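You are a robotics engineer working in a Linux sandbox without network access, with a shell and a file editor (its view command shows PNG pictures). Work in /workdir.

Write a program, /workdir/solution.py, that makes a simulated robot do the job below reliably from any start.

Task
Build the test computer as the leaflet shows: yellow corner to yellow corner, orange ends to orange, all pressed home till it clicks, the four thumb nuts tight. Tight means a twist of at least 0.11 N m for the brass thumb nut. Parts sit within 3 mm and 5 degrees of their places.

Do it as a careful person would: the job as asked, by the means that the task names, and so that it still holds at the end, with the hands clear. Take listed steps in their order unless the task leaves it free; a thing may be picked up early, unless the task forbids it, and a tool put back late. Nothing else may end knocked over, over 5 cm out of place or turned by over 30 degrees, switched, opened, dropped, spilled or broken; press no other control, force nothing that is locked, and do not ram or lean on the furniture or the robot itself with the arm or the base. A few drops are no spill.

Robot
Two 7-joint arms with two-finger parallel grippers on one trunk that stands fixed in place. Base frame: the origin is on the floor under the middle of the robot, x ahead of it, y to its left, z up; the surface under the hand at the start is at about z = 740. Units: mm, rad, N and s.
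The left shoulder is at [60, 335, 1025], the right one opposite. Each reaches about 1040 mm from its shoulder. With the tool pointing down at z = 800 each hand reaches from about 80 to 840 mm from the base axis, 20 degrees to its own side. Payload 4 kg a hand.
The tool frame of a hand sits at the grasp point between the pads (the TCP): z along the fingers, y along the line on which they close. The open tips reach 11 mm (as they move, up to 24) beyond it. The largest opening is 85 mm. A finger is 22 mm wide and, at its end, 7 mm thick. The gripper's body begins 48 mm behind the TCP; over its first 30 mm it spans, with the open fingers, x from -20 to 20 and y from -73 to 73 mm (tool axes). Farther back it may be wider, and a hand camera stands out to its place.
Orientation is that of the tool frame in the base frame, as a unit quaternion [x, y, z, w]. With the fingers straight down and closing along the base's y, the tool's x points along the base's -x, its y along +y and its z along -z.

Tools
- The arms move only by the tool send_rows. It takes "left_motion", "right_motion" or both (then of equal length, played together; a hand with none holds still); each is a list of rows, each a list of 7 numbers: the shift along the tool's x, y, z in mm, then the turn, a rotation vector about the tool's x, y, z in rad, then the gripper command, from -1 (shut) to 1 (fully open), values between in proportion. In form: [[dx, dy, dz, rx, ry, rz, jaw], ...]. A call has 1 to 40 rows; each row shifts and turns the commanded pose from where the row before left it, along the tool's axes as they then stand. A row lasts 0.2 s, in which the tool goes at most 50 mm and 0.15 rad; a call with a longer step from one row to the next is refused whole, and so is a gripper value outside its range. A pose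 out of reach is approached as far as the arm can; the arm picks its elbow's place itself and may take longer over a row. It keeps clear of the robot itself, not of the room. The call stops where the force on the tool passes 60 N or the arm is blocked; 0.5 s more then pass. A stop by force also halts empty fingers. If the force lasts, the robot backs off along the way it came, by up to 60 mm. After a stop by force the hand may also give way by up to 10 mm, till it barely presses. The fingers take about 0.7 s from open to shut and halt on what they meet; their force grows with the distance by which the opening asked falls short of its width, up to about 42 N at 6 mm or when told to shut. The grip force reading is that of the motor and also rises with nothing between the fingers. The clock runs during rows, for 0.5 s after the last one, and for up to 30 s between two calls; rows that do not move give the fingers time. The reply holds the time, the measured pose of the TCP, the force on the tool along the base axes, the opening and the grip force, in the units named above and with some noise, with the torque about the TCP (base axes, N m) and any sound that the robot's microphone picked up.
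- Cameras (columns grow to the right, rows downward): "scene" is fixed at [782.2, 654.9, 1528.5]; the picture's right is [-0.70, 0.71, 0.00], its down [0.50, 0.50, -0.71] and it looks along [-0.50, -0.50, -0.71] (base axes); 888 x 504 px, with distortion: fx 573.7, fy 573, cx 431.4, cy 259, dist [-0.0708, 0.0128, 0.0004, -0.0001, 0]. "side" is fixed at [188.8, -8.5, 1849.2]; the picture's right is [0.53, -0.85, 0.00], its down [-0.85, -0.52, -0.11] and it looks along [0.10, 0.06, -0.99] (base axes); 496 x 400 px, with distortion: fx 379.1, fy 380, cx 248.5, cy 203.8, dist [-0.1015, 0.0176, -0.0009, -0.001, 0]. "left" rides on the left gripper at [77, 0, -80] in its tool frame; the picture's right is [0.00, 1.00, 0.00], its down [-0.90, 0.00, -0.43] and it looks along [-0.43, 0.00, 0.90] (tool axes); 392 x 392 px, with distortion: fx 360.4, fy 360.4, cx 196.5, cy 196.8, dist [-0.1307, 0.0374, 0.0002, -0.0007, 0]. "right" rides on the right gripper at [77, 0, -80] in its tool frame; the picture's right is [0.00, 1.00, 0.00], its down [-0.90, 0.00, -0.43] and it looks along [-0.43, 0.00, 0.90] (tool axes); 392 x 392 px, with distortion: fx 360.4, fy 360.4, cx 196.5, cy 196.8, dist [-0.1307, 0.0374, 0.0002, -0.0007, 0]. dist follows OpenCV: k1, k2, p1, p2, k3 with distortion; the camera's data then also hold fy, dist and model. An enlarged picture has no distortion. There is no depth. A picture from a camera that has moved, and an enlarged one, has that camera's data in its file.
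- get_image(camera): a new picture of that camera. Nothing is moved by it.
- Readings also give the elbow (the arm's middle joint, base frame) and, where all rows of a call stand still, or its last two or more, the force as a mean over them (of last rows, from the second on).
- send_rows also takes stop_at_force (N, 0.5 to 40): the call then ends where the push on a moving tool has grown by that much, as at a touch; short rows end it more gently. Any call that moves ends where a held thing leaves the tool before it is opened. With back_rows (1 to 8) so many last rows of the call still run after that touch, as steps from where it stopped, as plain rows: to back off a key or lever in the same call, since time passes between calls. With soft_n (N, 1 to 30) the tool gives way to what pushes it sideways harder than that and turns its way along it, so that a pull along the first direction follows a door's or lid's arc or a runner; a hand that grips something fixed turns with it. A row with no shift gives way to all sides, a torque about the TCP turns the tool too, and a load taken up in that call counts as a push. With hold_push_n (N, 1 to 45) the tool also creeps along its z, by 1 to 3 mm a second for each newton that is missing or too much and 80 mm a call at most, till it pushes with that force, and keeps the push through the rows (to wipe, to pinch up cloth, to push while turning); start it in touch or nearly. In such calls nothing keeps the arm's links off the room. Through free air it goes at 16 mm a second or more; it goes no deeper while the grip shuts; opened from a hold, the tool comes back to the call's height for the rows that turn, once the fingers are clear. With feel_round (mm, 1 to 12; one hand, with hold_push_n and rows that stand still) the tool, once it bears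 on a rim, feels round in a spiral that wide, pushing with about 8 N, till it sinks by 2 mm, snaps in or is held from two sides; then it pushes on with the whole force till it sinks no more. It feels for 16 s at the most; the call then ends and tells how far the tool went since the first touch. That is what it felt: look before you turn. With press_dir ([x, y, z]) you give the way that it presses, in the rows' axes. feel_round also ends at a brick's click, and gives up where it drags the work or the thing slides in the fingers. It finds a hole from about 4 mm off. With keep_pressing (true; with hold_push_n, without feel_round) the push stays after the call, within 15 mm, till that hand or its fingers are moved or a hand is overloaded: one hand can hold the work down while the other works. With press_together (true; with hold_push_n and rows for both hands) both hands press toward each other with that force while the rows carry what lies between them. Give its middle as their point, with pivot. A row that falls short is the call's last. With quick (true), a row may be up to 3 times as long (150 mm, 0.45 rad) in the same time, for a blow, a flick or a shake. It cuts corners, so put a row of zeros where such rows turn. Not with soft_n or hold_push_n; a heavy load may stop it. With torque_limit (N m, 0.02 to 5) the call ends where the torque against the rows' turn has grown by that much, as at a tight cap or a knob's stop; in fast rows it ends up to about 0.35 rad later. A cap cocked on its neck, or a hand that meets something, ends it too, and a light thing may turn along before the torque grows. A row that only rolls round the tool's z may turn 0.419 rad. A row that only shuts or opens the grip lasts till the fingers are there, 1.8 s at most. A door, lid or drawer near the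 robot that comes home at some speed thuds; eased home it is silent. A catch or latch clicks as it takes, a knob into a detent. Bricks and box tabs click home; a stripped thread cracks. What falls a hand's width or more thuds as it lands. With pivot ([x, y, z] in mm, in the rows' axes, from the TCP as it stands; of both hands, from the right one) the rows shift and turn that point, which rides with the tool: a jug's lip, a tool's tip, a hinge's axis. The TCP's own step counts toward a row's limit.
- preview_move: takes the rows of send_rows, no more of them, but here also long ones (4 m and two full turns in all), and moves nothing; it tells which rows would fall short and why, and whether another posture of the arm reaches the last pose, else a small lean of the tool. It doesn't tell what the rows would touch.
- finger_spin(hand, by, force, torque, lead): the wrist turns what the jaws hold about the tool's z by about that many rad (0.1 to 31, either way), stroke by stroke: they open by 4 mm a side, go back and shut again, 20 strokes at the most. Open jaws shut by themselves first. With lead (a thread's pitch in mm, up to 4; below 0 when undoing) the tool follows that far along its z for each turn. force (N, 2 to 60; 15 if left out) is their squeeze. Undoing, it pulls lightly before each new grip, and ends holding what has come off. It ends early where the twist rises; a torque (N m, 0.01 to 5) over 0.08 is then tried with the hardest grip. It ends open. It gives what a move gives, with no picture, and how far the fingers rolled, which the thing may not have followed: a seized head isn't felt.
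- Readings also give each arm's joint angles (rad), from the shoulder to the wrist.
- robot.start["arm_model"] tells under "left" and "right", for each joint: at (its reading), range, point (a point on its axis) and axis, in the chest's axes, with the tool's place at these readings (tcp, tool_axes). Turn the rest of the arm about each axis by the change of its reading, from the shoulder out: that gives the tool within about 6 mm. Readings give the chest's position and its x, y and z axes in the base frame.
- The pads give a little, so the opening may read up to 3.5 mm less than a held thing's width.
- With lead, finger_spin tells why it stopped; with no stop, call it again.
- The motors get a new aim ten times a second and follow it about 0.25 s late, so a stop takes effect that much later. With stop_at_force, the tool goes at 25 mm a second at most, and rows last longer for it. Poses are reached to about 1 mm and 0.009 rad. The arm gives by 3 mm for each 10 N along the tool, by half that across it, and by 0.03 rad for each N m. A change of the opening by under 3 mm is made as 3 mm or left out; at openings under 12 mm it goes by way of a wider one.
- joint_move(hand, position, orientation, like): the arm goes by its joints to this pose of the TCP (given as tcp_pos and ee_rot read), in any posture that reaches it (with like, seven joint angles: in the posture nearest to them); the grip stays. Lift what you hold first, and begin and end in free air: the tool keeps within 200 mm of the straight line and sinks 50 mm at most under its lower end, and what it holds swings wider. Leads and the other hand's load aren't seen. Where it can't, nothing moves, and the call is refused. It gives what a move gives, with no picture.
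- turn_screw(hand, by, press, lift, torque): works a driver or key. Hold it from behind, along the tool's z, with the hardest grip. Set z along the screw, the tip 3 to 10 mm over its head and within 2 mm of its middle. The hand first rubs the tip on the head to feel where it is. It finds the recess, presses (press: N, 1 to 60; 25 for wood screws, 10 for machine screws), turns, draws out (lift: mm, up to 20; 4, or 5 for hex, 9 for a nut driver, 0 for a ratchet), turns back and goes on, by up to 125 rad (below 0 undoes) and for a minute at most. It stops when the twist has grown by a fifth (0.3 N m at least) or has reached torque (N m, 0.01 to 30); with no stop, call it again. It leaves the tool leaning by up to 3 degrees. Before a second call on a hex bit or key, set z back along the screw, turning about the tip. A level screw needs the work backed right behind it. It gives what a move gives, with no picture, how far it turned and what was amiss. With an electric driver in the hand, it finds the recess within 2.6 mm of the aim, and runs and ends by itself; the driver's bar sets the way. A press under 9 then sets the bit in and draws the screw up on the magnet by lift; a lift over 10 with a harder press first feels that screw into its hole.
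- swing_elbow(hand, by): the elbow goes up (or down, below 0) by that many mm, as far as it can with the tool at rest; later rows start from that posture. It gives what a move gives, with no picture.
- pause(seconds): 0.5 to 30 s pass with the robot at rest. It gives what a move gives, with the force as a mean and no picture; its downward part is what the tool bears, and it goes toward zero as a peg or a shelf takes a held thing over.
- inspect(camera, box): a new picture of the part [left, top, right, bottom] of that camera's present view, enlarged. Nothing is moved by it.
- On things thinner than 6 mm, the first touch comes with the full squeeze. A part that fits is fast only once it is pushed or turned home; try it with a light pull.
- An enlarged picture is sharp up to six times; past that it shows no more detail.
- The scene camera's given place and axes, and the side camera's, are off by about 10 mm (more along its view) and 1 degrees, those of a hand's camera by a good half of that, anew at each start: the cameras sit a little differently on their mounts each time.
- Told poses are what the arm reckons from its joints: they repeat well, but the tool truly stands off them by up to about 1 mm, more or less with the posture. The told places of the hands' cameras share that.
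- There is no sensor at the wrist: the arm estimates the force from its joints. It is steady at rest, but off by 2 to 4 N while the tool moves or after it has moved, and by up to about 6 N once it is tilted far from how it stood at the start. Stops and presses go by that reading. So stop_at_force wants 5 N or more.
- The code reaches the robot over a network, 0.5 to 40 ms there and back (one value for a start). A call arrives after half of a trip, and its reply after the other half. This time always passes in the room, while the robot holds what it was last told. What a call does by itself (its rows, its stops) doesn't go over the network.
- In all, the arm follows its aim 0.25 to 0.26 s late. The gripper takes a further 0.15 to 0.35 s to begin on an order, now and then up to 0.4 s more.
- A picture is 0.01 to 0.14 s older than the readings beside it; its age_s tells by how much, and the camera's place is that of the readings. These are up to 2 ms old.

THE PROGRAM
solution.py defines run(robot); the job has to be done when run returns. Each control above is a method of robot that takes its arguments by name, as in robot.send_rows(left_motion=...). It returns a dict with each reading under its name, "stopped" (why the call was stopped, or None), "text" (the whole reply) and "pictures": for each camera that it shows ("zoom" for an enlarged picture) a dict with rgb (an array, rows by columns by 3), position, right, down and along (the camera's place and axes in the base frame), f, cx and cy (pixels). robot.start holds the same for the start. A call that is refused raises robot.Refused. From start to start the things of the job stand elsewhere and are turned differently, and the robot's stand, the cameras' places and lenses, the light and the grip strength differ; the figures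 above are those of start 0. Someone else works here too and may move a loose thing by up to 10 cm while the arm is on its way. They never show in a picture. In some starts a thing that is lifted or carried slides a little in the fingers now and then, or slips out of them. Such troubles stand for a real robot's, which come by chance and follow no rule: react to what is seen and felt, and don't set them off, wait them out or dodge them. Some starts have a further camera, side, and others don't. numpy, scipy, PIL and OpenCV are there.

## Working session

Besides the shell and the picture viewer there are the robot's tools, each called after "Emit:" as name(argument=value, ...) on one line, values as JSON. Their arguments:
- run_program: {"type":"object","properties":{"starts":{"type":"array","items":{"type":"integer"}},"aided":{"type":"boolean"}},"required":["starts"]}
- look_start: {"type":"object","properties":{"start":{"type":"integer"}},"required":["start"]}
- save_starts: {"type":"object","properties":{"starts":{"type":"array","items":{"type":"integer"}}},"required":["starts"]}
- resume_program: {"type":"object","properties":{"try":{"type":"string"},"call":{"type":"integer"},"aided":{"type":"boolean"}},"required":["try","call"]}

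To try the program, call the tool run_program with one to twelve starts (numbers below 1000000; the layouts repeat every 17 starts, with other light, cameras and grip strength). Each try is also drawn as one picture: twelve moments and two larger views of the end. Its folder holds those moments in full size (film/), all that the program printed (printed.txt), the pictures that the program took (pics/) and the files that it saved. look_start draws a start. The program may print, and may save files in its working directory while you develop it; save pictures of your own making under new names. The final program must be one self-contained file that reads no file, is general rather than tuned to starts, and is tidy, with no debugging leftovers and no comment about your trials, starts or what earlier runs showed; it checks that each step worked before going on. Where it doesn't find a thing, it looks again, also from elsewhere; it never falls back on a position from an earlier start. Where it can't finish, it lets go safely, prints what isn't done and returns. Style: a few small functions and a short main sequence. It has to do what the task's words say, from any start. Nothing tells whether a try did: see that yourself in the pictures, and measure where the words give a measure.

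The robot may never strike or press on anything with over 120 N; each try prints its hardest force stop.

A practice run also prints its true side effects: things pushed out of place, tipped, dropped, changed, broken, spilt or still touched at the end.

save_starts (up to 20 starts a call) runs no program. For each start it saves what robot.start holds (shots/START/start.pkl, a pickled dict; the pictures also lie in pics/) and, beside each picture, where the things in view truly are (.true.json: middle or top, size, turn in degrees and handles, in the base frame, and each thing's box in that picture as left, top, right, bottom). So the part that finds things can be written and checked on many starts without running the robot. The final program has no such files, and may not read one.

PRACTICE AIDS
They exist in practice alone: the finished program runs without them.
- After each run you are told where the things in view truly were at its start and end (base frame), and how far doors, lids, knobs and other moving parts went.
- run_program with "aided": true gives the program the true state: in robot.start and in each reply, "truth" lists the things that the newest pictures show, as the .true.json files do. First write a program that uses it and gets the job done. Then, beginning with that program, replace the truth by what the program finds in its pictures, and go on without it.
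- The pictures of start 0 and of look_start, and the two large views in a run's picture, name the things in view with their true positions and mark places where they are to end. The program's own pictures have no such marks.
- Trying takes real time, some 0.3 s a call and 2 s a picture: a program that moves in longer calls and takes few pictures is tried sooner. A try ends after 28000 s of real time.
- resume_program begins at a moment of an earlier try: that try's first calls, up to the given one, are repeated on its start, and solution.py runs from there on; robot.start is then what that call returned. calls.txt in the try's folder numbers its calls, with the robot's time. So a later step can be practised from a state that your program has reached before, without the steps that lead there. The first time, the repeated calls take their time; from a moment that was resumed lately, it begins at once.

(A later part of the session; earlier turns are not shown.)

```bash
cd /workdir; cp -r w/src w/src_v7; wc -l w/src/*; cat w/src/h_skills.py
```

```text
  176 w/src/a_geometry.py
  183 w/src/b_models.py
  236 w/src/c_vision.py
  200 w/src/d_arm.py
  162 w/src/e_bench.py
  240 w/src/f_find.py
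  126 w/src/g_plan.py
  238 w/src/h_skills.py
   76 w/src/z_main.py
 1637 total


# ---------------------------------------------------------------- taking hold and letting go

RESTING, FIXED, UPRIGHT = (5, 5, 0.05, 1, 1, 5), (1, 1, 0.1, 0.1, 0.1, 0.2), (2, 2, 0.05, 0.1, 0.1, 0.1)


def approach(bench, hand, T, opening):
    hand.set_jaws(min(opening, hand.opening))
    travel(bench, hand, T)
    hand.set_jaws(opening)


def withdraw(hand, opening):
    """Open the fingers and back off along them; a held part stays where it is."""
    part, tool, hand.part = hand.part, hand.tool(), None
    if part:
        part.pose = tool @ hand.held
    hand.set_jaws(opening)
    hand.follow([tool @ shift(z=-12)], stride=6, rest=0)
    hand.follow([tool @ shift(z=-50)], stride=20, rest=2)


def grasp(bench, part, move):
    """Close the hand on the part after a last look at it."""
    hand, grip = move.hand, move.grip
    approach(bench, hand, part.pose @ move.place @ shift(z=-50), move.opening)
    pose, score = refit(bench, hand, part.solid, part.pose, RESTING, 5, [part], hand.tool() if bench.other(hand).part else SAME)
    if score < SEEN:
        raise Trouble(f"the {part.name} is not where it was")
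    T = pose @ move.place
    for side in (0, 0.7, -0.7):
        hand.settle(T @ shift(y=side, z=-36))
        blocked = hand.feel(T @ shift(y=side), 9, 3) and apart(hand.tool(), T)[0] > 2
        if not blocked:
            hand.set_jaws(0)
            break
    if blocked or not -4 < hand.read("width") - grip.width < 3:
        withdraw(hand, move.opening)
        raise Trouble(f"the fingers missed the {part.name}")
    hand.part, hand.move, hand.held = part, move, inv(move.place)
    hand.held[[0, 2], 3] += (inv(hand.tool()) @ T)[[0, 2], 3]


def take(bench, part, move):
    grasp(bench, part, move)
    part.lose()
    hand, T = move.hand, move.hand.tool()
    if hand.feel(shift(z=part.travel + 4) @ T, 25, 3):
        withdraw(hand, move.opening)
        part.seated = bool(part.presses) and bench.in_place(part, part.last)
        raise Trouble(f"the {part.name} is fast")
    hand.follow([shift(z=part.travel + 40) @ T], stride=24)


def hand_over(bench, first, second):
    giver, part = first.hand, first.hand.part
    travel(bench, giver, first.goal @ inv(giver.held))
    giver.follow([])
    check_hold(bench, giver, True)
    part.pose = giver.tool() @ giver.held
    try:
        grasp(bench, part, second)
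        withdraw(giver, first.release)
    finally:
        part.pose = None


def set_down(bench, hand, pose, opening):
    part, T = hand.part, pose @ inv(hand.held)
    travel(bench, hand, shift(z=25) @ T)
    hand.feel(shift(z=-2) @ T, 7, 2)
    withdraw(hand, opening)
    part.lose()


def put_away(bench, hand):
    """Lay the held part back where it was taken, else on a free part of the mat, else on whatever is under it."""
    planner = Planner(bench, hand.part)
    for pose in itertools.chain([shift(z=1) @ hand.part.last], planner.rests(hand.part.last)):
        T = pose @ inv(hand.held)
        (cost,), (opening,) = access(T, np.zeros((1, 3)), hand.move.grip.width, planner.obstacles)
        if np.isfinite(cost) and posture(hand, T, planner.obstacles) is not None:
            with contextlib.suppress(Trouble):
                set_down(bench, hand, pose, opening)
        if not hand.part:
            return
    with contextlib.suppress(Trouble):
        hand.feel(shift(z=-300) @ hand.tool(), 7, 4)
        withdraw(hand, hand.move.release)


def check_hold(bench, hand, doubt):
    """Measure how the part sits in the fingers; where that is in doubt, with the other camera as well."""
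    part, tool, roll = hand.part, hand.tool(), 10 if hand.move.grip.rolls else 0.7
    solid, was = part.solid, tool @ hand.held
    T, score = refit(bench, hand, solid, was, (2, 0.15, 0.05, roll, 2, roll), 2, [part], tool @ SIGHT_PLACE)
    distance, angle = apart(was @ shift(*solid.middle), T @ shift(*solid.middle))
    if doubt or score < SEEN or distance > 1.5 or angle > 3 + roll:
        point, radius, pinch = carry(was, solid.middle), solid.radius + 15, tool @ shift(z=tip_reach(hand.move.grip.width) - 5)
        views = [bench.look(hand, point, radius, part), *survey(bench, point, radius, 2, part, slants=(70, 55, 85, 40))]
        slips = [pinch @ turn("y", degrees) @ inv(pinch) @ was for degrees in range(-40, 41, 2)]
        guesses = [T, *search(solid, slips, views, (10, 0, 14), solid.radius / 50 + 0.4, 4, tool)]
        T, score = max((fit(solid, guess, views, 1.5, (5, 0.15, 5, roll, 10, roll), 0.3, 16, tool) for guess in guesses), key=lambda found: found[1])
    if score > 0.7 * SEEN:
        hand.held = inv(tool) @ T


# ---------------------------------------------------------------- fitting and pressing home

TRIAL, PUSH = 19, 30  # the forces that show whether a part gives way, and that press it home
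SPOTS = 1.6 * np.array([(0, 0), (1, 0), (0, -1), (-1, 0), (0, 1), (1, -1), (-1, -1), (-1, 1), (1, 1)])


def aim(bench, hand, doubt):
    """Hover over the held part's place and find that place anew; gives the part's pose there."""
    part, goal = hand.part, bench.goal(hand.part, hand.move.goal)
    for rise, unsure in ((70, True), (0, False))[not doubt:]:
        travel(bench, hand, shift(z=part.travel + 18 + rise) @ goal @ inv(hand.held))
        hand.follow([])
        check_hold(bench, hand, unsure)
    if part.solid is NUT:
        T, score = refit(bench, hand, STUD, goal, UPRIGHT, 2.5, [bench.board, PLATE])
        return shift(z=NUT_REST) @ (T if score > SEEN else goal)
    base = next(other for other in bench.parts if other.solid is (COOLER if part.solid is FAN else BOARD))
    if base is not part:
        T, score = refit(bench, hand, base.solid, base.pose, FIXED, 1.5, [base], focus=(goal[:3, 3], 80))
        if score > SEEN:
            return T @ inv(base.pose) @ goal
    return goal


def insert(hand, T):
    """Lower the held part toward T, and push it home if it gives way; tells whether it went in, else lifts it off again."""
    def height():
        return hand.tool()[2, 3] - T[2, 3]

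    part, clicks = hand.part, hand.link.clicks
    hand.settle(shift(z=part.travel + 2.5) @ T)
    hand.feel(shift(z=-8) @ T, 7)
    left = height()
    if part.presses:
        hand.push(TRIAL)
        if hand.link.clicks == clicks and height() < max(left - 0.8, part.travel - 1.5):
            hand.push(PUSH)
        left = height()
        hand.push(5)
    if (part.presses and hand.link.clicks > clicks) or abs(left) < 2.2:
        return True
    hand.follow([shift(z=max(part.travel - height(), 0) + 4) @ hand.tool()], stride=8)
    return False


def place(bench, hand):
    """Bring the held part into its place, trying the spots round the aim, and let go of it."""
    part = hand.part
    for doubt in (False, True):
        goal = aim(bench, hand, doubt)
        T = goal @ inv(hand.held)
        if room(hand, T, bench.obstacles(), hand.load(False)) < -1.5:
            raise Trouble(f"the {part.name} has slid too far in the fingers")
        travel(bench, hand, shift(z=part.travel + 14) @ T)
        if any(insert(hand, shift(*spot) @ T) for spot in SPOTS):
            withdraw(hand, hand.move.release)
            part.pose = goal
            return
        hand.follow([shift(z=part.travel + 18) @ T], stride=8)
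    raise Trouble(f"the {part.name} does not go into its place")


def press(bench, part):
    """Press the part home with the fingertips, till it clicks."""
    obstacles, clicks = bench.obstacles(part), bench.link.clicks
    poses = [(hand, part.pose @ place, width) for hand in bench.hands for place, width in part.presses]
    ways = [(effort(hand, q) + (hand is not bench.active), hand, T, width) for hand, T, width in poses
            if clearance(T, obstacles, bare(width, width)) > 1 and (q := posture(hand, T, obstacles)) is not None]
    if not ways:
        raise Trouble(f"no room to press the {part.name}")
    _, hand, T, width = min(ways, key=lambda way: way[0])
    approach(bench, hand, shift(z=25) @ T, width)
    for force in (PUSH, PUSH + 10):
        if bench.link.clicks == clicks:
            hand.settle(shift(z=7) @ T)
            hand.feel(shift(z=-force / 2) @ T, force)
    hand.follow([shift(z=35) @ T], stride=12)
    if bench.link.clicks == clicks:
        raise Trouble(f"the {part.name} did not click")


def check_seat(bench, part):
    confirm(bench, part)
    if part.pose is None or not bench.in_place(part, part.pose):
        raise Trouble(f"the {part.name} is not in its place")


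# ---------------------------------------------------------------- tightening

def free_swing(hand, pose, obstacles):
    """The longest run of upright grips that the hand can roll through clockwise round a nut."""
    poses = [pose @ turn("z", -a) @ shift(z=9.7 + tip_reach(16)) @ DOWN for a in range(0, 360, 8)]
    free = [clearance(T, obstacles, bare(14, 24)) > 2 and posture(hand, T, obstacles) is not None for T in poses]
    runs = [[T for _, T in run] for ok, run in itertools.groupby(zip(free * 2, poses * 2), key=lambda pair: pair[0]) if ok]
    return max(runs, key=len, default=[])[:30]


def run_down(hand, stroke, total):
    """Roll a nut on in strokes, with a grip so light that it slips once the nut bears."""
    n, rows = int(stroke / 0.41) + 1, []
    for opening, sign in ((13.5, 1), (24, -1)):
        rows += [[0, 0, 0, 0, 0, sign * stroke / n * (i > 0), opening / 42.5 - 1] for i in range(n + 1)]
    strokes, batch = int(total / stroke) + 1, 40 // len(rows)
    for done in range(0, strokes, batch):
        if hand.link.act("send_rows", **{f"{hand.side}_motion": rows * min(batch, strokes - done)})["stopped"]:
            raise Trouble("the hand was stopped while it turned a nut")


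def tighten(bench, nut):
    seat = shift(*nut.pose[:2, 3], bench.goals(nut)[0][2, 3])
    hand, swing = max(((hand, free_swing(hand, seat, bench.obstacles(nut))) for hand in bench.hands),
                      key=lambda way: len(way[1]) + 4 * (way[0] is bench.active))
    if len(swing) < 4:
        raise Trouble("no room to turn the nut")
    approach(bench, hand, shift(z=30) @ swing[0], 24)
    pose, score = refit(bench, hand, NUT, nut.pose, UPRIGHT, 3, [nut])
    if score < SEEN:
        raise Trouble("the nut is not on its stud")
    start, stroke = shift(*(pose - seat)[:2, 3]) @ swing[0], np.radians(8 * (len(swing) - 1))
    for total in (44, 8, 8, 16):
        hand.settle(start)
        run_down(hand, stroke, total)
        hand.settle(start)
        tight = "twist" in str(bench.link.act("finger_spin", hand=hand.side, by=min(stroke, 1.2), force=20, torque=0.16, lead=0.7)["stopped"])
        if tight:
            break
    withdraw(hand, 25)
    if not tight:
        raise Trouble("the nut does not come tight")
    nut.pose = seat
```

```bash
cd /workdir; cat w/src/z_main.py; cat w/src/d_arm.py
```

```text
# ---------------------------------------------------------------- the job

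def find(bench, part):
    locate(bench, [part])
    if part.pose is None:
        raise Trouble(f"the {part.name} was not found")


def fetch(bench, part):
    """Get the part into a hand, with a grip that suits its place; gives that hand."""
    for _ in range(4):
        moves, ready = Planner(bench, part).plan()
        part.tire_of(moves[0].grip)
        take(bench, part, moves[0])
        if len(moves) > 1:
            hand_over(bench, *moves)
        if ready:
            return moves[-1].hand
        set_down(bench, moves[0].hand, moves[0].goal, moves[0].release)
        find(bench, part)
    raise Trouble(f"the {part.name} does not come to lie well")


def mount(bench, part, anew):
    """Bring the part to its place, if it is not there or is to be taken anew, and make it fast."""
    watch(bench)
    find(bench, part)
    clicks = bench.link.clicks
    if anew or not bench.in_place(part, part.pose):
        hand = fetch(bench, part)
        clicks = bench.link.clicks
        place(bench, hand)
    if part.solid is NUT:
        tighten(bench, part)
    elif not part.presses:
        check_seat(bench, part)
    elif bench.link.clicks == clicks:
        press(bench, part)
    part.seated = True


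def build_in(bench, part):
    """Mount a part; after a mishap lay it down, look again and start over."""
    remember_board(bench)
    for attempt in range(1, 11):
        try:
            mount(bench, part, anew=attempt % 2)
        except Trouble as trouble:
            print(f"Attempt {attempt}: {trouble}.")
        if part.seated:
            return
        for hand in bench.hands:
            if hand.part:
                put_away(bench, hand)
        part.lose()
    raise Trouble(f"the {part.name} could not be mounted")


def run(robot):
    bench = Bench(robot)
    try:
        for hand in bench.hands:
            calibrate(hand)
        find_kit(bench)
        find_leaflet(bench)
        take_stock(bench)
        for part in bench.parts:
            build_in(bench, part)
        print("The computer is built.")
    except Trouble as trouble:
        print(f"Stopped: {trouble}. Not mounted: {', '.join(part.name for part in bench.parts if not part.seated)}.")
    for hand in bench.hands:
        with contextlib.suppress(Trouble):
            park(bench, hand)


# ---------------------------------------------------------------- one arm with its gripper and camera

class Linkage:
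    """The kinematics of one arm, in the base frame."""

    def __init__(self, start, side):
        model, chest = start["arm_model"][side], np.array(start["chest position"])
        self.zero, self.limits = np.array(model["at"]), np.array(model["range"])
        self.points, self.axes = np.array(model["point"]) + chest, unit(np.array(model["axis"]))
        self.tool = shift(*(chest + model["tcp"]))
        self.tool[:3, :3] = np.array(model["tool_axes"]).T
        self.shoulder = self.points[1]

    def forward(self, q):
        """The tool's pose, and a point and the direction of each joint's axis."""
        turns = Rotation.from_rotvec(self.axes * (q - self.zero)[:, None]).as_matrix()
        R, t, points, axes = np.eye(3), np.zeros(3), np.zeros((7, 3)), np.zeros((7, 3))
        for i in range(7):
            points[i], axes[i] = R @ self.points[i] + t, R @ self.axes[i]
            R = R @ turns[i]
            t = points[i] - R @ self.points[i]
        T = shift(*t)
        T[:3, :3] = R
        return T @ self.tool, points, axes

    def solve(self, T):
        """Joint angles with the elbow up that reach T well inside their ranges, or None."""
        wrist = carry(T, (0, 0, -310)) - self.shoulder
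        length = np.linalg.norm(wrist)
        if not 255 < length < 722:
            return None
        bend = np.arccos((length ** 2 - 421 ** 2 - 314 ** 2) / (2 * 421 * 314))
        lean = np.arccos(wrist[2] / length) - np.arcsin(314 * np.sin(bend) / length)
        q = np.array([np.arctan2(wrist[1], wrist[0]) * self.axes[0, 2], lean, 0, bend, 0, np.pi - lean - bend, 0])
        for _ in range(25):
            now, points, axes = self.forward(q)
            error = np.r_[(T[:3, 3] - now[:3, 3]) / 300, untwist(T @ inv(now))[3:]]
            if np.abs(error).max() < 1e-3:
                q = (q + np.pi) % (2 * np.pi) - np.pi
                if q[5] < 0:
                    q[4:] = (q[4:] * (1, -1, 1) + (2 * np.pi, np.pi, 2 * np.pi)) % (2 * np.pi) - np.pi
                room = np.minimum(q - self.limits[:, 0], self.limits[:, 1] - q)
                return q if np.all(room > (0.3, 0.2, 0, 0.04, 0.3, 0.1, 0.25)) and q[5] > 0.3 else None
            J = np.delete(np.c_[np.cross(axes, now[:3, 3] - points) / 300, axes], 2, axis=0)
            step = np.linalg.solve(J @ J.T + 1e-3 * np.eye(6), J @ error)
            q += np.insert(step / max(1, np.abs(step).max()), 2, 0)
        return None

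    def limbs(self, q):
        """The upper arm and the forearm as boxes."""
        _, points, axes = self.forward(q)
        rows = []
        for A, B, hinge in ((points[1], points[3], axes[1]), (points[3], points[5], axes[3])):
            along = unit(B - A)
            across = unit(np.cross(along, hinge))
            rows.append(np.r_[(A + B) / 2, 48, 68, np.linalg.norm(B - A) / 2 + 45, across, np.cross(along, across), along])
        return np.array(rows)

    def raised(self, T, height):
        """The pose that much higher, drawn in as far as the arm's length asks."""
        wrist = carry(T, (0, 0, -310)) + (0, 0, height) - self.shoulder
        excess = np.linalg.norm(wrist[:2]) - np.sqrt(max(715 ** 2 - wrist[2] ** 2, 0))
        return shift(*-unit(wrist[:2]) * np.clip(excess, 0, height), height) @ T

    def sweep(self, A, qa, B, qb):
        """Tool poses with their joint angles from A to B, along a straight line in joint angles."""
        fine = [self.forward(qa + (qb - qa) * s)[0] for s in np.linspace(0, 1, 9)]
        n = int(max(max(d / 45, a / 7.8) for d, a in map(apart, fine, fine[1:])) * 8) + 1
        first, last = untwist(inv(fine[0]) @ A), untwist(inv(fine[-1]) @ B)
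        return [(self.forward(qa + (qb - qa) * s)[0] @ twist(first + (last - first) * s), qa + (qb - qa) * s) for s in np.linspace(0, 1, n + 1)[1:]]


MOUNT = shift(77, 0, -80) @ turn("y", -25.45) @ turn("z", 90)
REST, BERTH = np.array([-0.4, 0.05, 0, 1.65, 0, 1.44, 0]), Solid([box(230, 230, (-310, 125))])


def bare(narrow, wide):
    """The solids of an empty gripper, with their poses in the tool's frame."""
    return [(fingers(narrow, wide), SAME), (WRIST, SAME)]


class Link:
    """The robot with its latest readings."""

    def __init__(self, robot):
        self.robot, self.readings, self.clicks = robot, robot.start, 0

    def act(self, control, **arguments):
        try:
            self.readings = getattr(self.robot, control)(**arguments)
        except self.robot.Refused as refusal:
            raise Trouble(f"{control} was refused: {refusal}")
        self.clicks += len(re.findall("snap|click", str(self.readings.get("heard"))))
        return self.readings


class Hand:
    def __init__(self, link, side):
        self.link, self.side = link, side
        self.arm = Linkage(link.readings, side)
        self.lens = link.readings["pictures"][side]
        self.mount, self.white, self.opening = MOUNT, cast(self.lens["rgb"]), 85.0
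        self.part = self.move = self.held = self.barred = None

    def read(self, name):
        return np.array(self.link.readings[f"{self.side}_{name}"], float)

    def tool(self):
        T = shift(*self.read("tcp_pos"))
        T[:3, :3] = Rotation.from_quat(self.read("ee_rot")).as_matrix()
        return T

    def send(self, steps, **options):
        rows = [[*map(float, step), self.opening / 42.5 - 1] for step in steps]
        reply = self.link.act("send_rows", **{f"{self.side}_motion": rows}, **options)
        if self.part and self.read("width") < 1.5:
            part, self.part = self.part, None
            part.last = self.tool() @ self.held
            raise Trouble(f"the {part.name} has left the fingers")
        return reply

    def follow(self, poses, stride=48, rest=1, **options):
        """Move through the poses; gives the last reply."""
        poses, steps = [self.tool(), *poses], []
        for A, B in zip(poses, poses[1:]):
            v = untwist(inv(A) @ B)
            n = int(np.ceil(max(np.linalg.norm(v[:3]) / stride, np.linalg.norm(v[3:]) / 0.145) - 1e-4))
            steps += [np.r_[v[:3] / n @ twist(v * i / n)[:3, :3], v[3:] / n] for i in range(n)]
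        steps += [np.zeros(6)] * max(rest, not steps)
        for i in range(0, len(steps), 40):
            reply = self.send(steps[i:i + 40], **options)
            if reply["stopped"]:
                break
        return reply

    def settle(self, T):
        """Go to T in a straight line and take out what is left of the error."""
        for _ in range(3):
            self.follow([T], stride=12)
            distance, angle = apart(self.tool(), T)
            if distance < 0.35 and angle < 0.3:
                break

    def feel(self, T, force, stride=1.2):
        """Creep toward T till the push has grown by force; tells whether it did."""
        return bool(self.follow([T], stride, rest=0, stop_at_force=force)["stopped"])

    def push(self, force):
        """Bear straight down with that force."""
        self.send([np.zeros(6)] * 3, hold_push_n=force, press_dir=(-self.tool()[2, :3]).tolist())

    def resting_place(self):
        return self.arm.forward(np.r_[REST[:6], np.clip(self.read("joint angles")[6], -2.5, 2.5)])[0]

    def cross(self, poses, stride):
        """Follow a long way in stages, raising the elbow wherever it has sunk."""
        for stage in np.array_split(poses, len(poses) // 22 + 1):
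            if len(poses) > 6 and abs(self.read("joint angles")[2]) > 0.5:
                self.link.act("swing_elbow", hand=self.side, by=300)
            stopped = self.follow(stage, stride)["stopped"]
            if stopped:
                self.follow([], rest=4)
                raise Trouble(f"the {self.side} arm was stopped: {stopped}")

    def load(self, with_part=True):
        """The solids that ride with the tool, with their poses in its frame."""
        width = round(float(self.read("width")))
        return bare(width, width) + ([(self.part.solid, self.held)] if self.part and with_part else [])

    def boxes(self):
        return np.vstack([self.arm.limbs(self.read("joint angles")), *(solid.at(self.tool() @ T) for solid, T in self.load())])

    def set_jaws(self, opening):
        if opening != self.opening:
            self.opening = float(opening)
            self.send([np.zeros(6)])

    def look(self, point, radius, screens=()):
        """An enlarged picture of a ball round the point."""
        ray = carry(inv(self.tool() @ self.mount), point)
        flat, (k1, k2) = ray[:2] / ray[2], self.lens["dist"][:2]
        square = min(flat @ flat, 1.0)
        centre = self.lens["f"] * flat * (1 + k1 * square + k2 * square ** 2) + (self.lens["cx"], self.lens["cy"])
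        size = np.array(self.lens["rgb"].shape[1::-1])
        half = np.clip(self.lens["f"] * radius / ray[2], 32, size.min() / 2)
        centre = np.clip(centre, half, size - half)
        window = [int(round(v)) for v in (*(centre - half), *(centre + half))]
        picture = self.link.robot.inspect(camera=self.side, box=window)["pictures"]["zoom"]
        T = shift(*self.read("tcp_pos"))
        T[:3, :3] = Rotation.from_matrix(np.c_[picture["right"], picture["down"], picture["along"]] @ MOUNT[:3, :3].T).as_matrix()
        view = View(picture, T @ self.mount, self.white, screens)
        view.hand, view.tool = self, T
        return view


def viewpoint(point, distance, bearing, slant):
    """The tool pose from which the camera sees the point, looking toward bearing at slant degrees from plumb."""
    return shift(*point) @ turn("z", bearing) @ turn("y", -slant) @ DOWN @ turn("z", 90) @ shift(z=-distance) @ inv(MOUNT)
```

```bash
cd /workdir; cat w/src/f_find.py; cat w/src/e_bench.py
```

```text
# ---------------------------------------------------------------- finding things

SEEN, RECOGNISED, CLEAR = 0.28, 0.36, 0.43  # scores of a fit
STATIONS = [(x, y, MAT) for x in (-110, 130) for y in (-330, -110, 110, 330)]
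Clue = collections.namedtuple("Clue", "area colour spot rise")


def fit_mount(hand):
    """How the camera sits on the gripper, from the look of the open fingers; with the score of that fit."""
    views = [hand.look(carry(hand.tool(), (4, side * 45, -6)), 26) for side in (-1, 1)]
    for view in views:
        view.pose = SAME
    found = [inv(MOUNT) @ PAD_AXES]
    for depth, reach, cell in ((24, 12, 0.8), (4, 2, 0.4)):
        found = search(OPEN_PADS, [shift(z=d) @ found[0] for d in np.linspace(-depth, depth, 25)], views, (reach, reach, 0), cell, 3)
    guesses = [T @ shift(y=along) for T in found for along in (-5, 0, 5)]
    T, score = max((fit(OPEN_PADS, T, views, 1, (10, 10, 10, 2, 2, 2), 0.001, 16) for T in guesses), key=lambda found: found[1])
    return PAD_AXES @ inv(T), score


def calibrate(hand):
    """Roll the hand till its fingers stand out from what is behind them, and learn the camera's place."""
    q, fits = hand.read("joint angles"), []
    hand.follow([], rest=3)
    for roll in np.sign(q[6]) * np.array([1.6, 0.6, -0.4, -1.4, -2.4]):
        fits.append(fit_mount(hand))
        if fits[-1][1] > CLEAR + 0.03:
            break
        hand.follow([hand.arm.forward(np.r_[q[:6], roll])[0]], rest=3)
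    hand.mount, score = max(fits, key=lambda found: found[1])
    if score < SEEN:
        raise Trouble(f"the {hand.side} camera does not show its fingers")


def take_post(bench, hand, T):
    """Bring an empty hand to rest at T, with its fingers wide open."""
    travel(bench, hand, T)
    hand.opening = 85
    hand.follow([], rest=1 + 4 * (hand.read("width") < 80))


def visit(bench, point, distance, bearings, slants, without):
    """Take a camera to a free viewpoint with the point in sight; gives that hand and the bearing it looks toward."""
    obstacles, options = bench.obstacles(), []
    for hand, (rank, degrees), bearing in itertools.product(bench.hands, enumerate(slants), bearings):
        T = viewpoint(point, distance, bearing, degrees)
        q = None if hand.part else hand.arm.solve(T)
        if q is not None:
            options.append((rank + effort(hand, q) + (hand is not bench.active), hand, bearing, T))
    holders = [(solid, hand.tool() @ P) for hand in bench.hands if hand.part for solid, P in hand.load(False)]
    screens = [(solid, inv(P)) for solid, P in bench.things(*without) + holders if solid not in (UNSEEN, FLOORING, *without)]
    for _, hand, bearing, T in sorted(options, key=lambda option: option[0]):
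        eye = (T @ hand.mount)[:3, 3]
        hidden = any(solid.hides(*carry(back, [[point + 12 * unit(eye - point)], [eye]]), 2)[0] for solid, back in screens)
        if not hidden and clearance(T, obstacles, bare(0, 85)) > 12 and posture(hand, T, obstacles) is not None:
            with contextlib.suppress(Trouble):
                take_post(bench, hand, T)
                return hand, bearing
    return None, None


def survey(bench, point, radius, count, *without, slants=(35, 45, 25, 12), bearings=ROUND):
    """Views of a ball round the point from up to count different sides."""
    views = []
    for _ in range(count):
        hand, bearing = visit(bench, point, min(245 + radius, 380), bearings, slants, without)
        if hand is None:
            break
        views.append(bench.look(hand, point, radius, *without))
        bearings = [other for other in bearings if abs((other - bearing + 180) % 360 - 180) > 59]
    return views


def refit(bench, hand, solid, T, loose, reach=1.5, without=(), axes=SAME, focus=None):
    """Look at a solid that is within reach mm of T; gives its fitted pose and the score of the fit."""
    point, radius = focus or (carry(T, solid.middle), solid.radius + reach + 3)
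    view, guesses = bench.look(hand, point, radius, *without), [T]
    if axes is SAME and slant(view.pose) > 55:
        axes = view.pose
    if reach > 2:
        tiles = [shift(*axes[:3, :2] @ place) @ T for place in itertools.product((-reach / 1.5, 0, reach / 1.5), repeat=2)]
        guesses += search(solid, tiles, [view], (reach / 3, reach / 3, 0), reach / 6.1, 3, axes)
    fits = [fit(solid, guess, [view], min(reach, 2), loose, rounds=16, axes=axes) for guess in guesses]
    return max(fits, key=lambda found: found[1] - apart(found[0], T)[0] / 60)


def find_kit(bench):
    """Spot the mat with its holders in a whole picture, then measure the plate from close by."""
    tiles = [shift(x, y, 740 - TABLE) @ turn("z", a) for x in range(240, 720, 70) for y in range(-560, 500, 70) for a in range(-24, 25, 4)]
    for camera, first in sorted(bench.link.robot.start["pictures"].items(), key=lambda item: item[0] != "scene"):
        picture = bench.link.robot.inspect(camera=camera, box=[0, 0, *first["rgb"].shape[1::-1]])["pictures"]["zoom"]
        pose = shift(*picture["position"])
        pose[:3, :3] = np.c_[picture["right"], picture["down"], picture["along"]]
        bench.frame = T = search(KIT, tiles, [View(picture, pose, cast(picture["rgb"]))], (40, 40, 0), 10)[0]
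        views = survey(bench, carry(T, (10, -12, -14)), 200, 3, PLATE, HOLDERS)
        for solid, span, cell in ((KIT, 4, 6), (PLATE, 1, 2.5)) if views else ():
            poses = [T @ shift(4 * cell * x, 4 * cell * y, 2 * cell * z) @ turn("z", cell * k / 3)
                     for x in range(-span, span + 1) for y in range(-span, span + 1) for z in (-1, 0, 1) for k in range(-2, 3)]
            T = search(solid, poses, views, (2 * cell, 2 * cell, 0), cell)[0]
        bench.frame, score = fit(PLATE, T, views, 4, (20, 20, 20, 0.001, 0.001, 5), 0.5, 20)
        if score > CLEAR:
            return
    raise Trouble("the test frame was not found")


def find_leaflet(bench):
    """Narrow the strip behind the mat, which the hands keep out of, down to where the leaflet stands."""
    views = [view for y in (-190, 190) for view in survey(bench, carry(bench.frame, (200, y, TABLE)), 200, 1, LEAFLET_STRIP)]
    guesses = [bench.frame @ shift(235, y, TABLE) @ turn("z", a) @ turn("y", -slope)
               for y in range(-150, 151, 30) for a in range(-10, 11, 2) for slope in range(40, 71, 5)]
    if len(views) == 2:
        T, score = fit(LEAFLET, search(LEAFLET, guesses, views, (40, 16, 0), 4)[0], views, 6, (20, 20, 3, 1, 5, 5), 0.5, 20)
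        if score > CLEAR:
            bench.leaflet = LEAFLET_STAND, inv(bench.frame) @ T @ turn("y", -6)


def confirm(bench, part):
    """Look closely whether the part is where it is thought to be; if not, it counts as lost."""
    solid, score = part.solid, 0
    views = survey(bench, carry(part.pose, solid.middle), solid.radius + 12, 2, part)
    if views:
        guesses = [search(solid, [part.pose @ turn("z", degrees + off) for off in (-3, 0, 3)], views, (5, 5, 0), solid.radius / 50 + 0.3)[0]
                   for degrees in range(0, 360 // len(part.turns), 90)]
        T, score = max((fit(solid, guess, views, 1.5, (5, 5, 0.2, 3, 3, 5), 0.6) for guess in guesses),
                       key=lambda found: found[1] * colouring(solid, found[0], views))
    if score > RECOGNISED:
        part.pose = T
    else:
        part.lose()


def blobs(view, mask, level, colour):
    """The connected patches of a mask as clues at that height, save for specks and thin lines."""
    eye = view.pose[:3, 3]
    scale = view.f * np.cos(np.radians(slant(view.pose))) / (eye[2] - level)
    mask = cv2.morphologyEx(mask.astype(np.uint8), cv2.MORPH_OPEN, np.ones((int(2.5 * scale) + 1,) * 2, np.uint8))
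    _, _, stats, centres = cv2.connectedComponentsWithStats(mask)
    return [Clue(area, colour, spot, (eye - spot) / (eye - spot)[2]) for area, spot in zip(stats[1:, 4] / scale ** 2, view.on_level(centres[1:], level))]


def stains(bench, view, own, parts):
    """Patches of the parts' colours on the mat and the table that no known thing accounts for."""
    view.screens = [(solid, T) for solid, T in bench.things() + own if solid not in (WRIST, FLOORING, HOLDERS)]
    floor, found = bench.frame[2, 3] + TABLE + 5, []
    for colour in {colour for part in parts for colour in part.solid.painted} - {"pale"}:
        mask = view.mask(colour) & (view.mask("grey") | (colour != "black"))
        spots = view.on_level(np.c_[columns, rows], floor)
        mask[rows, columns] = view.shows(spots, 4) & (carry(inv(bench.frame), spots)[:, 0] > TABLE_EDGE + 1)
        found += blobs(view, mask, floor, colour)
    return found


def remember_board(bench):
    """Keep a view from above of the test frame, to tell later what has come to lie on it."""
    seated = [part for part in bench.parts if part.seated]
    bench.before = next(iter(survey(bench, carry(bench.frame, PLATE.pieces[0, :3]), 165, 1, PLATE, *seated, slants=(4, 15))), None)


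def changes(bench):
    """Patches on the test frame that look other than in the remembered view."""
    before, level, kernel = bench.before, bench.frame[2, 3], np.ones((3, 3), np.uint8)
    take_post(bench, before.hand, before.tool)
    view = before.hand.look(carry(bench.frame, PLATE.pieces[0, :3]), 165)
    spots = view.on_level(np.dstack(np.meshgrid(*map(np.arange, view.size))), level + 4)
    new, old = np.sqrt(view.smooth + 4), np.sqrt(sample(before.smooth, before.project(spots)) + 4)
    mask = np.maximum(new - cv2.dilate(old, kernel), cv2.erode(old, kernel) - new).max(2) > 0.6
    mask &= np.all(np.abs(carry(inv(bench.frame), spots) - PLATE.pieces[0, :3])[..., :2] < PLATE.pieces[0, 3:5] + 8, axis=2)
    return blobs(view, cv2.morphologyEx(mask.astype(np.uint8), cv2.MORPH_CLOSE, kernel, iterations=3), level, None)


def missing(parts):
    return [part for part in parts if part.pose is None]


def suspects(parts, clue, least):
    """One missing part of each kind that could show as this clue, with at least that share of it in sight."""
    return list({part.solid: part for part in reversed(missing(parts)) if clue.colour in (None, *part.solid.painted)
                 and least < clue.area / np.sort(np.ptp(part.solid.paint(clue.colour), axis=0))[1:].prod() < 3}.values())


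def examine(bench, parts, clue, least=RECOGNISED):
    radius = max(part.solid.radius for part in parts)
    views = survey(bench, clue.spot + clue.rise * radius / 2, 12 + 1.6 * radius, 3)
    if len(views) > 1:
        T, score, part = max(((*recognise(part, views, clue, bench.likelihood), part) for part in parts), key=lambda found: found[1])
        if score > (SEEN if part.large else least):
            part.pose = T


def comb(bench, parts, least, **sides):
    """Look over the bench for the missing parts, beginning where they last were."""
    places, tried, place = [carry(bench.frame, station) for station in STATIONS], [], None
    hints = [np.r_[carry(part.last, part.solid.middle)[:2], places[0][2]] for part in missing(parts) if part.last is not None]
    while (hints or places) and missing(parts):
        place = hints.pop() if hints else places.pop(np.argmin([np.linalg.norm(other - (other if place is None else place)) for other in places]))
        for view in survey(bench, place, 200, 1, BOARD, PLATE, HOLDERS, **sides):
            own = bench.carried()
            while fresh := [clue for clue in stains(bench, view, own, parts) if suspects(parts, clue, least)
                            and all(np.linalg.norm(clue.spot - other.spot) > 12 for other in tried)]:
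                tried.append(min(fresh, key=lambda clue: np.linalg.norm(clue.spot - place) / clue.area))
                examine(bench, suspects(parts, tried[-1], least), tried[-1])


def locate(bench, parts):
    """Search for the missing parts: where they were left, on the test frame, then all over the bench from several sides."""
    for part in missing(parts):
        if part.last is not None and bench.likelihood(part, part.last) == 1:
            corners = carry(part.last, part.solid.corners)
            examine(bench, [part], Clue(0, None, np.r_[corners.mean(0)[:2], corners[:, 2].min()], np.eye(3)[2]))
    for clue in sorted(changes(bench), key=lambda clue: -clue.area)[:3] if bench.before and missing(parts) else ():
        if suspects(parts, clue, 0.1):
            examine(bench, suspects(parts, clue, 0.1), clue, SEEN)
    for least, slants, bearings in ((0.25, (8, 20, 32), ROUND), (0.15, (30, 20, 40), ROUND[:6]), (0.1, (30, 20, 40), ROUND[6:])):
        comb(bench, parts, least, slants=slants, bearings=bearings)


def watch(bench):
    """Make sure that the tall loose parts are still where they were, as the hands pass close by them."""
    tall = [part for part in bench.parts if part.solid in (COOLER, FAN, CARD) and part.pose is not None and not part.seated]
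    views = tall and survey(bench, np.mean([carry(part.pose, part.solid.middle) for part in tall], axis=0), 200, 1, *tall, slants=(20, 8, 32))
    for part, view in itertools.product(tall, views):
        view.screens = [(solid, T) for solid, T in bench.things(part) if solid not in (FLOORING, FURNITURE)]
        if fit(part.solid, part.pose, [view], 1.5, (1, 1, 0.1, 1, 1, 1), 0.5)[1] < CLEAR:
            confirm(bench, part)
    locate(bench, tall)


def take_stock(bench):
    """Find all the parts, the tall ones first, so that the hands keep clear of them."""
    for part in bench.parts:
        part.pose = None if part.home is None else bench.frame @ part.home
    for large in (True, False):
        group = [part for part in bench.parts if part.large == large]
        for part in group:
            if part.pose is not None:
                confirm(bench, part)
        locate(bench, group)


# ---------------------------------------------------------------- the bench and the ways across it

BRUSH = 1.2  # by how much a fingertip may brush the mat or the table
ALOFT = 895  # the height from which an empty hand passes over the tallest part


class Bench:
    """What is known so far: the frame of the seated board, the parts and the hands."""

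    def __init__(self, robot):
        self.link = Link(robot)
        self.hands = [Hand(self.link, side) for side in ("left", "right")]
        self.parts, self.frame = kit_parts(), None
        self.leaflet = LEAFLET_STRIP, shift(200, 0, TABLE) @ turn("y", -66)
        self.board, self.active, self.before = self.parts[0], None, None
        for hand in self.hands:
            self.other(hand).barred = np.vstack([hand.arm.limbs(REST), BERTH.at(hand.arm.forward(REST)[0])])

    def other(self, hand):
        return self.hands[hand is self.hands[0]]

    def things(self, *without):
        """Solids with their poses: the furnishings and the parts that lie or sit somewhere."""
        known = [(TRUNK, SAME)] + [(p.solid, p.pose) for p in self.parts if p.pose is not None and p not in without]
        if self.frame is None:
            return known + [(UNSEEN, SAME)]
        fixed = (PLATE, SAME), (HOLDERS, SAME), (FLOORING, shift(z=-BRUSH)), (FURNITURE, SAME), self.leaflet
        return known + [(solid, self.frame @ T) for solid, T in fixed]

    def carried(self, *without):
        return [(solid, hand.tool() @ T) for hand in self.hands for solid, T in hand.load(hand.part not in without)]

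    def obstacles(self, *without):
        return np.vstack([solid.at(T) for solid, T in self.things(*without)])

    def goals(self, part):
        return [(self.board.pose if self.board.seated else self.frame) @ part.seat @ turn("z", degrees) for degrees in part.turns]

    def goal(self, part, near):
        return min(self.goals(part), key=lambda goal: apart(goal, near)[1])

    def in_place(self, part, T):
        """Whether a part at T sits in its place, though it may not be fast yet."""
        offset = inv(self.goal(part, T)) @ T
        yaw, tilt = apart(SAME, offset)[1] * (part.solid is not NUT), 180 - slant(offset)
        return np.linalg.norm(offset[:2, 3]) < 2.5 and offset[2, 3] < 2.5 + NUT_REST * (part.solid is NUT) and max(yaw, tilt) < 4

    def likelihood(self, part, T):
        """A factor for how well a part can be at T: neither sunk into a known thing nor afloat."""
        pieces, obstacles = part.solid.at(T), self.obstacles(part)
        core = pieces[[pieces[:, 3:6].prod(1).argmax()]]
        core[:, 3:6] *= 0.4
        sunk = gaps(core, obstacles)[0] < -0.5 and np.any(np.array(apart(T, self.goal(part, T))) > (10, 20))
        return 0.3 if sunk else 0.6 if gaps(pieces, obstacles)[0] > 4 else 1

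    def screens(self, hand, point, radius, *without):
        """The pieces of known things that may hide a ball round the point from the hand's camera."""
        eye, near = (hand.tool() @ hand.mount)[:3, 3], []
        for solid, T in self.things(*without) + self.carried(*without):
            start, end = carry(inv(T), [eye, point])
            line = np.linspace(start, end, 12)[:, None]
            away = np.linalg.norm(np.maximum(np.abs(line - solid.pieces[:, :3]) - solid.pieces[:, 3:6], 0), axis=2)
            close = (away < np.linspace(10, radius + 10, 12)[:, None]).any(0)
            if close.any() and solid not in (FLOORING, FURNITURE, UNSEEN, WRIST, *without):
                near.append((Solid(solid.pieces[close]), T))
        return near

    def look(self, hand, point, radius, *without):
        return hand.look(point, radius, self.screens(hand, point, radius * 1.4, *without))


def clearance(T, obstacles, load):
    return min(gaps(solid.at(T @ place), obstacles)[0] - 6 * (solid is WRIST) for solid, place in load)


def room(hand, T, obstacles, load, q=None, own=3):
    """The least gap round the load and the arm with the tool at T; below zero if out of reach."""
    gap = clearance(T, obstacles, load)
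    if gap > -1:
        q = hand.arm.solve(T) if q is None else q
        gap = -99 if q is None else min(gap, gaps(hand.arm.limbs(q), obstacles[own:])[0] - 10)
    return gap


def posture(hand, T, obstacles):
    """The joint angles at T, if there, backed off and raised the arm is clear of things and of the other's resting place."""
    for P in (T @ shift(z=-50), hand.arm.raised(T, 40), T):
        q = hand.arm.solve(P)
        if q is None or q[0] > 1.25:
            return None
        limbs = hand.arm.limbs(q)
        if gaps(limbs, obstacles[3:]) < 12 or gaps(np.vstack([limbs, WRIST.at(P)]), hand.barred) < 20:
            return None
    return q


def effort(hand, *postures):
    """How much the arm has to swing to go through these postures, and to reach across the trunk."""
    swings = np.abs(np.diff([hand.read("joint angles"), *postures], axis=0)).max(1)
    return swings.sum() + 15 * sum(max(q[0] - 0.55, 0) for q in postures)


def line(A, B, step=15):
    v = untwist(inv(A) @ B)
    return [A @ twist(v * s) for s in np.linspace(0, 1, int(max(np.linalg.norm(v[:3]), 150 * np.linalg.norm(v[3:])) / step) + 2)[1:]]


def route(bench, hand, T, margin):
    """Tool poses that lead to T, by that margin over whatever is in between; None if there is no such way."""
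    start, load, q, obstacles = hand.tool(), hand.load(), hand.read("joint angles"), bench.obstacles()
    other, ends = bench.other(hand).boxes(), ((start, q), (T, hand.arm.solve(T)))
    tight = [min(room(hand, P, obstacles, load, angles), 10) - 1 for P, angles in ends]
    parted = min(margin, *(room(hand, P, other, load, angles, 0) - 1 for P, angles in ends))

    def free(P, angles, need=None):
        need = need or min(margin, *(gap + max(apart(P, end)[0] - 15, 0) / 8 for gap, end in zip(tight, (start, T))))
        return room(hand, P, obstacles, load, angles) > need and room(hand, P, other, load, angles, 0) > parted

    aloft = ALOFT if not hand.part and apart(start, T)[0] > 100 else 0
    for level in sorted(min(start[2, 3], T[2, 3]) + np.arange(0, 360, 20), key=lambda level: level < aloft) if tight[1] > -2 else ():
        A, B = (hand.arm.raised(P, max(level - P[2, 3], 0)) for P in (start, T))
        qa, qb = q if level <= start[2, 3] else hand.arm.solve(A), hand.arm.solve(B)
        if qa is not None and qb is not None:
            across = hand.arm.sweep(A, qa, B, qb)
            plumb = [(P, qa, min(tight[0], 2.5)) for P in line(start, A)] + [(P, qb, min(tight[1], 2.5)) for P in line(B, T)]
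            if all(free(*step) for step in across + plumb):
                return [A, *(P for P, _ in across), T]
    return None


def pass_to(bench, hand, T):
    """Take the tool toward T, slowly if the only way is narrow; tells whether there was a way."""
    for margin, stride in ((20, 48), (6, 15)):
        if way := route(bench, hand, T, margin):
            hand.cross(way, stride)
            return True
    return False


def park(bench, hand):
    if apart(hand.tool(), hand.resting_place())[0] > 20:
        pass_to(bench, hand, hand.resting_place())


def travel(bench, hand, T):
    """Bring the tool to T through free air, with the other arm out of the way unless it holds something."""
    if hand.arm.solve(T) is None:
        raise Trouble(f"out of the {hand.side} arm's reach")
    bench.active = hand
    if not bench.other(hand).part:
        park(bench, bench.other(hand))
    if room(hand, T, bench.other(hand).boxes(), hand.load(), own=0) < 2:
        raise Trouble("the other arm is in the way")
    for _ in range(3):
        if not pass_to(bench, hand, T):
            raise Trouble(f"no free way for the {hand.side} arm")
        distance, angle = apart(hand.tool(), T)
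        if distance < 3 and angle < 2:
            return
    raise Trouble(f"the {hand.side} arm did not arrive")
```

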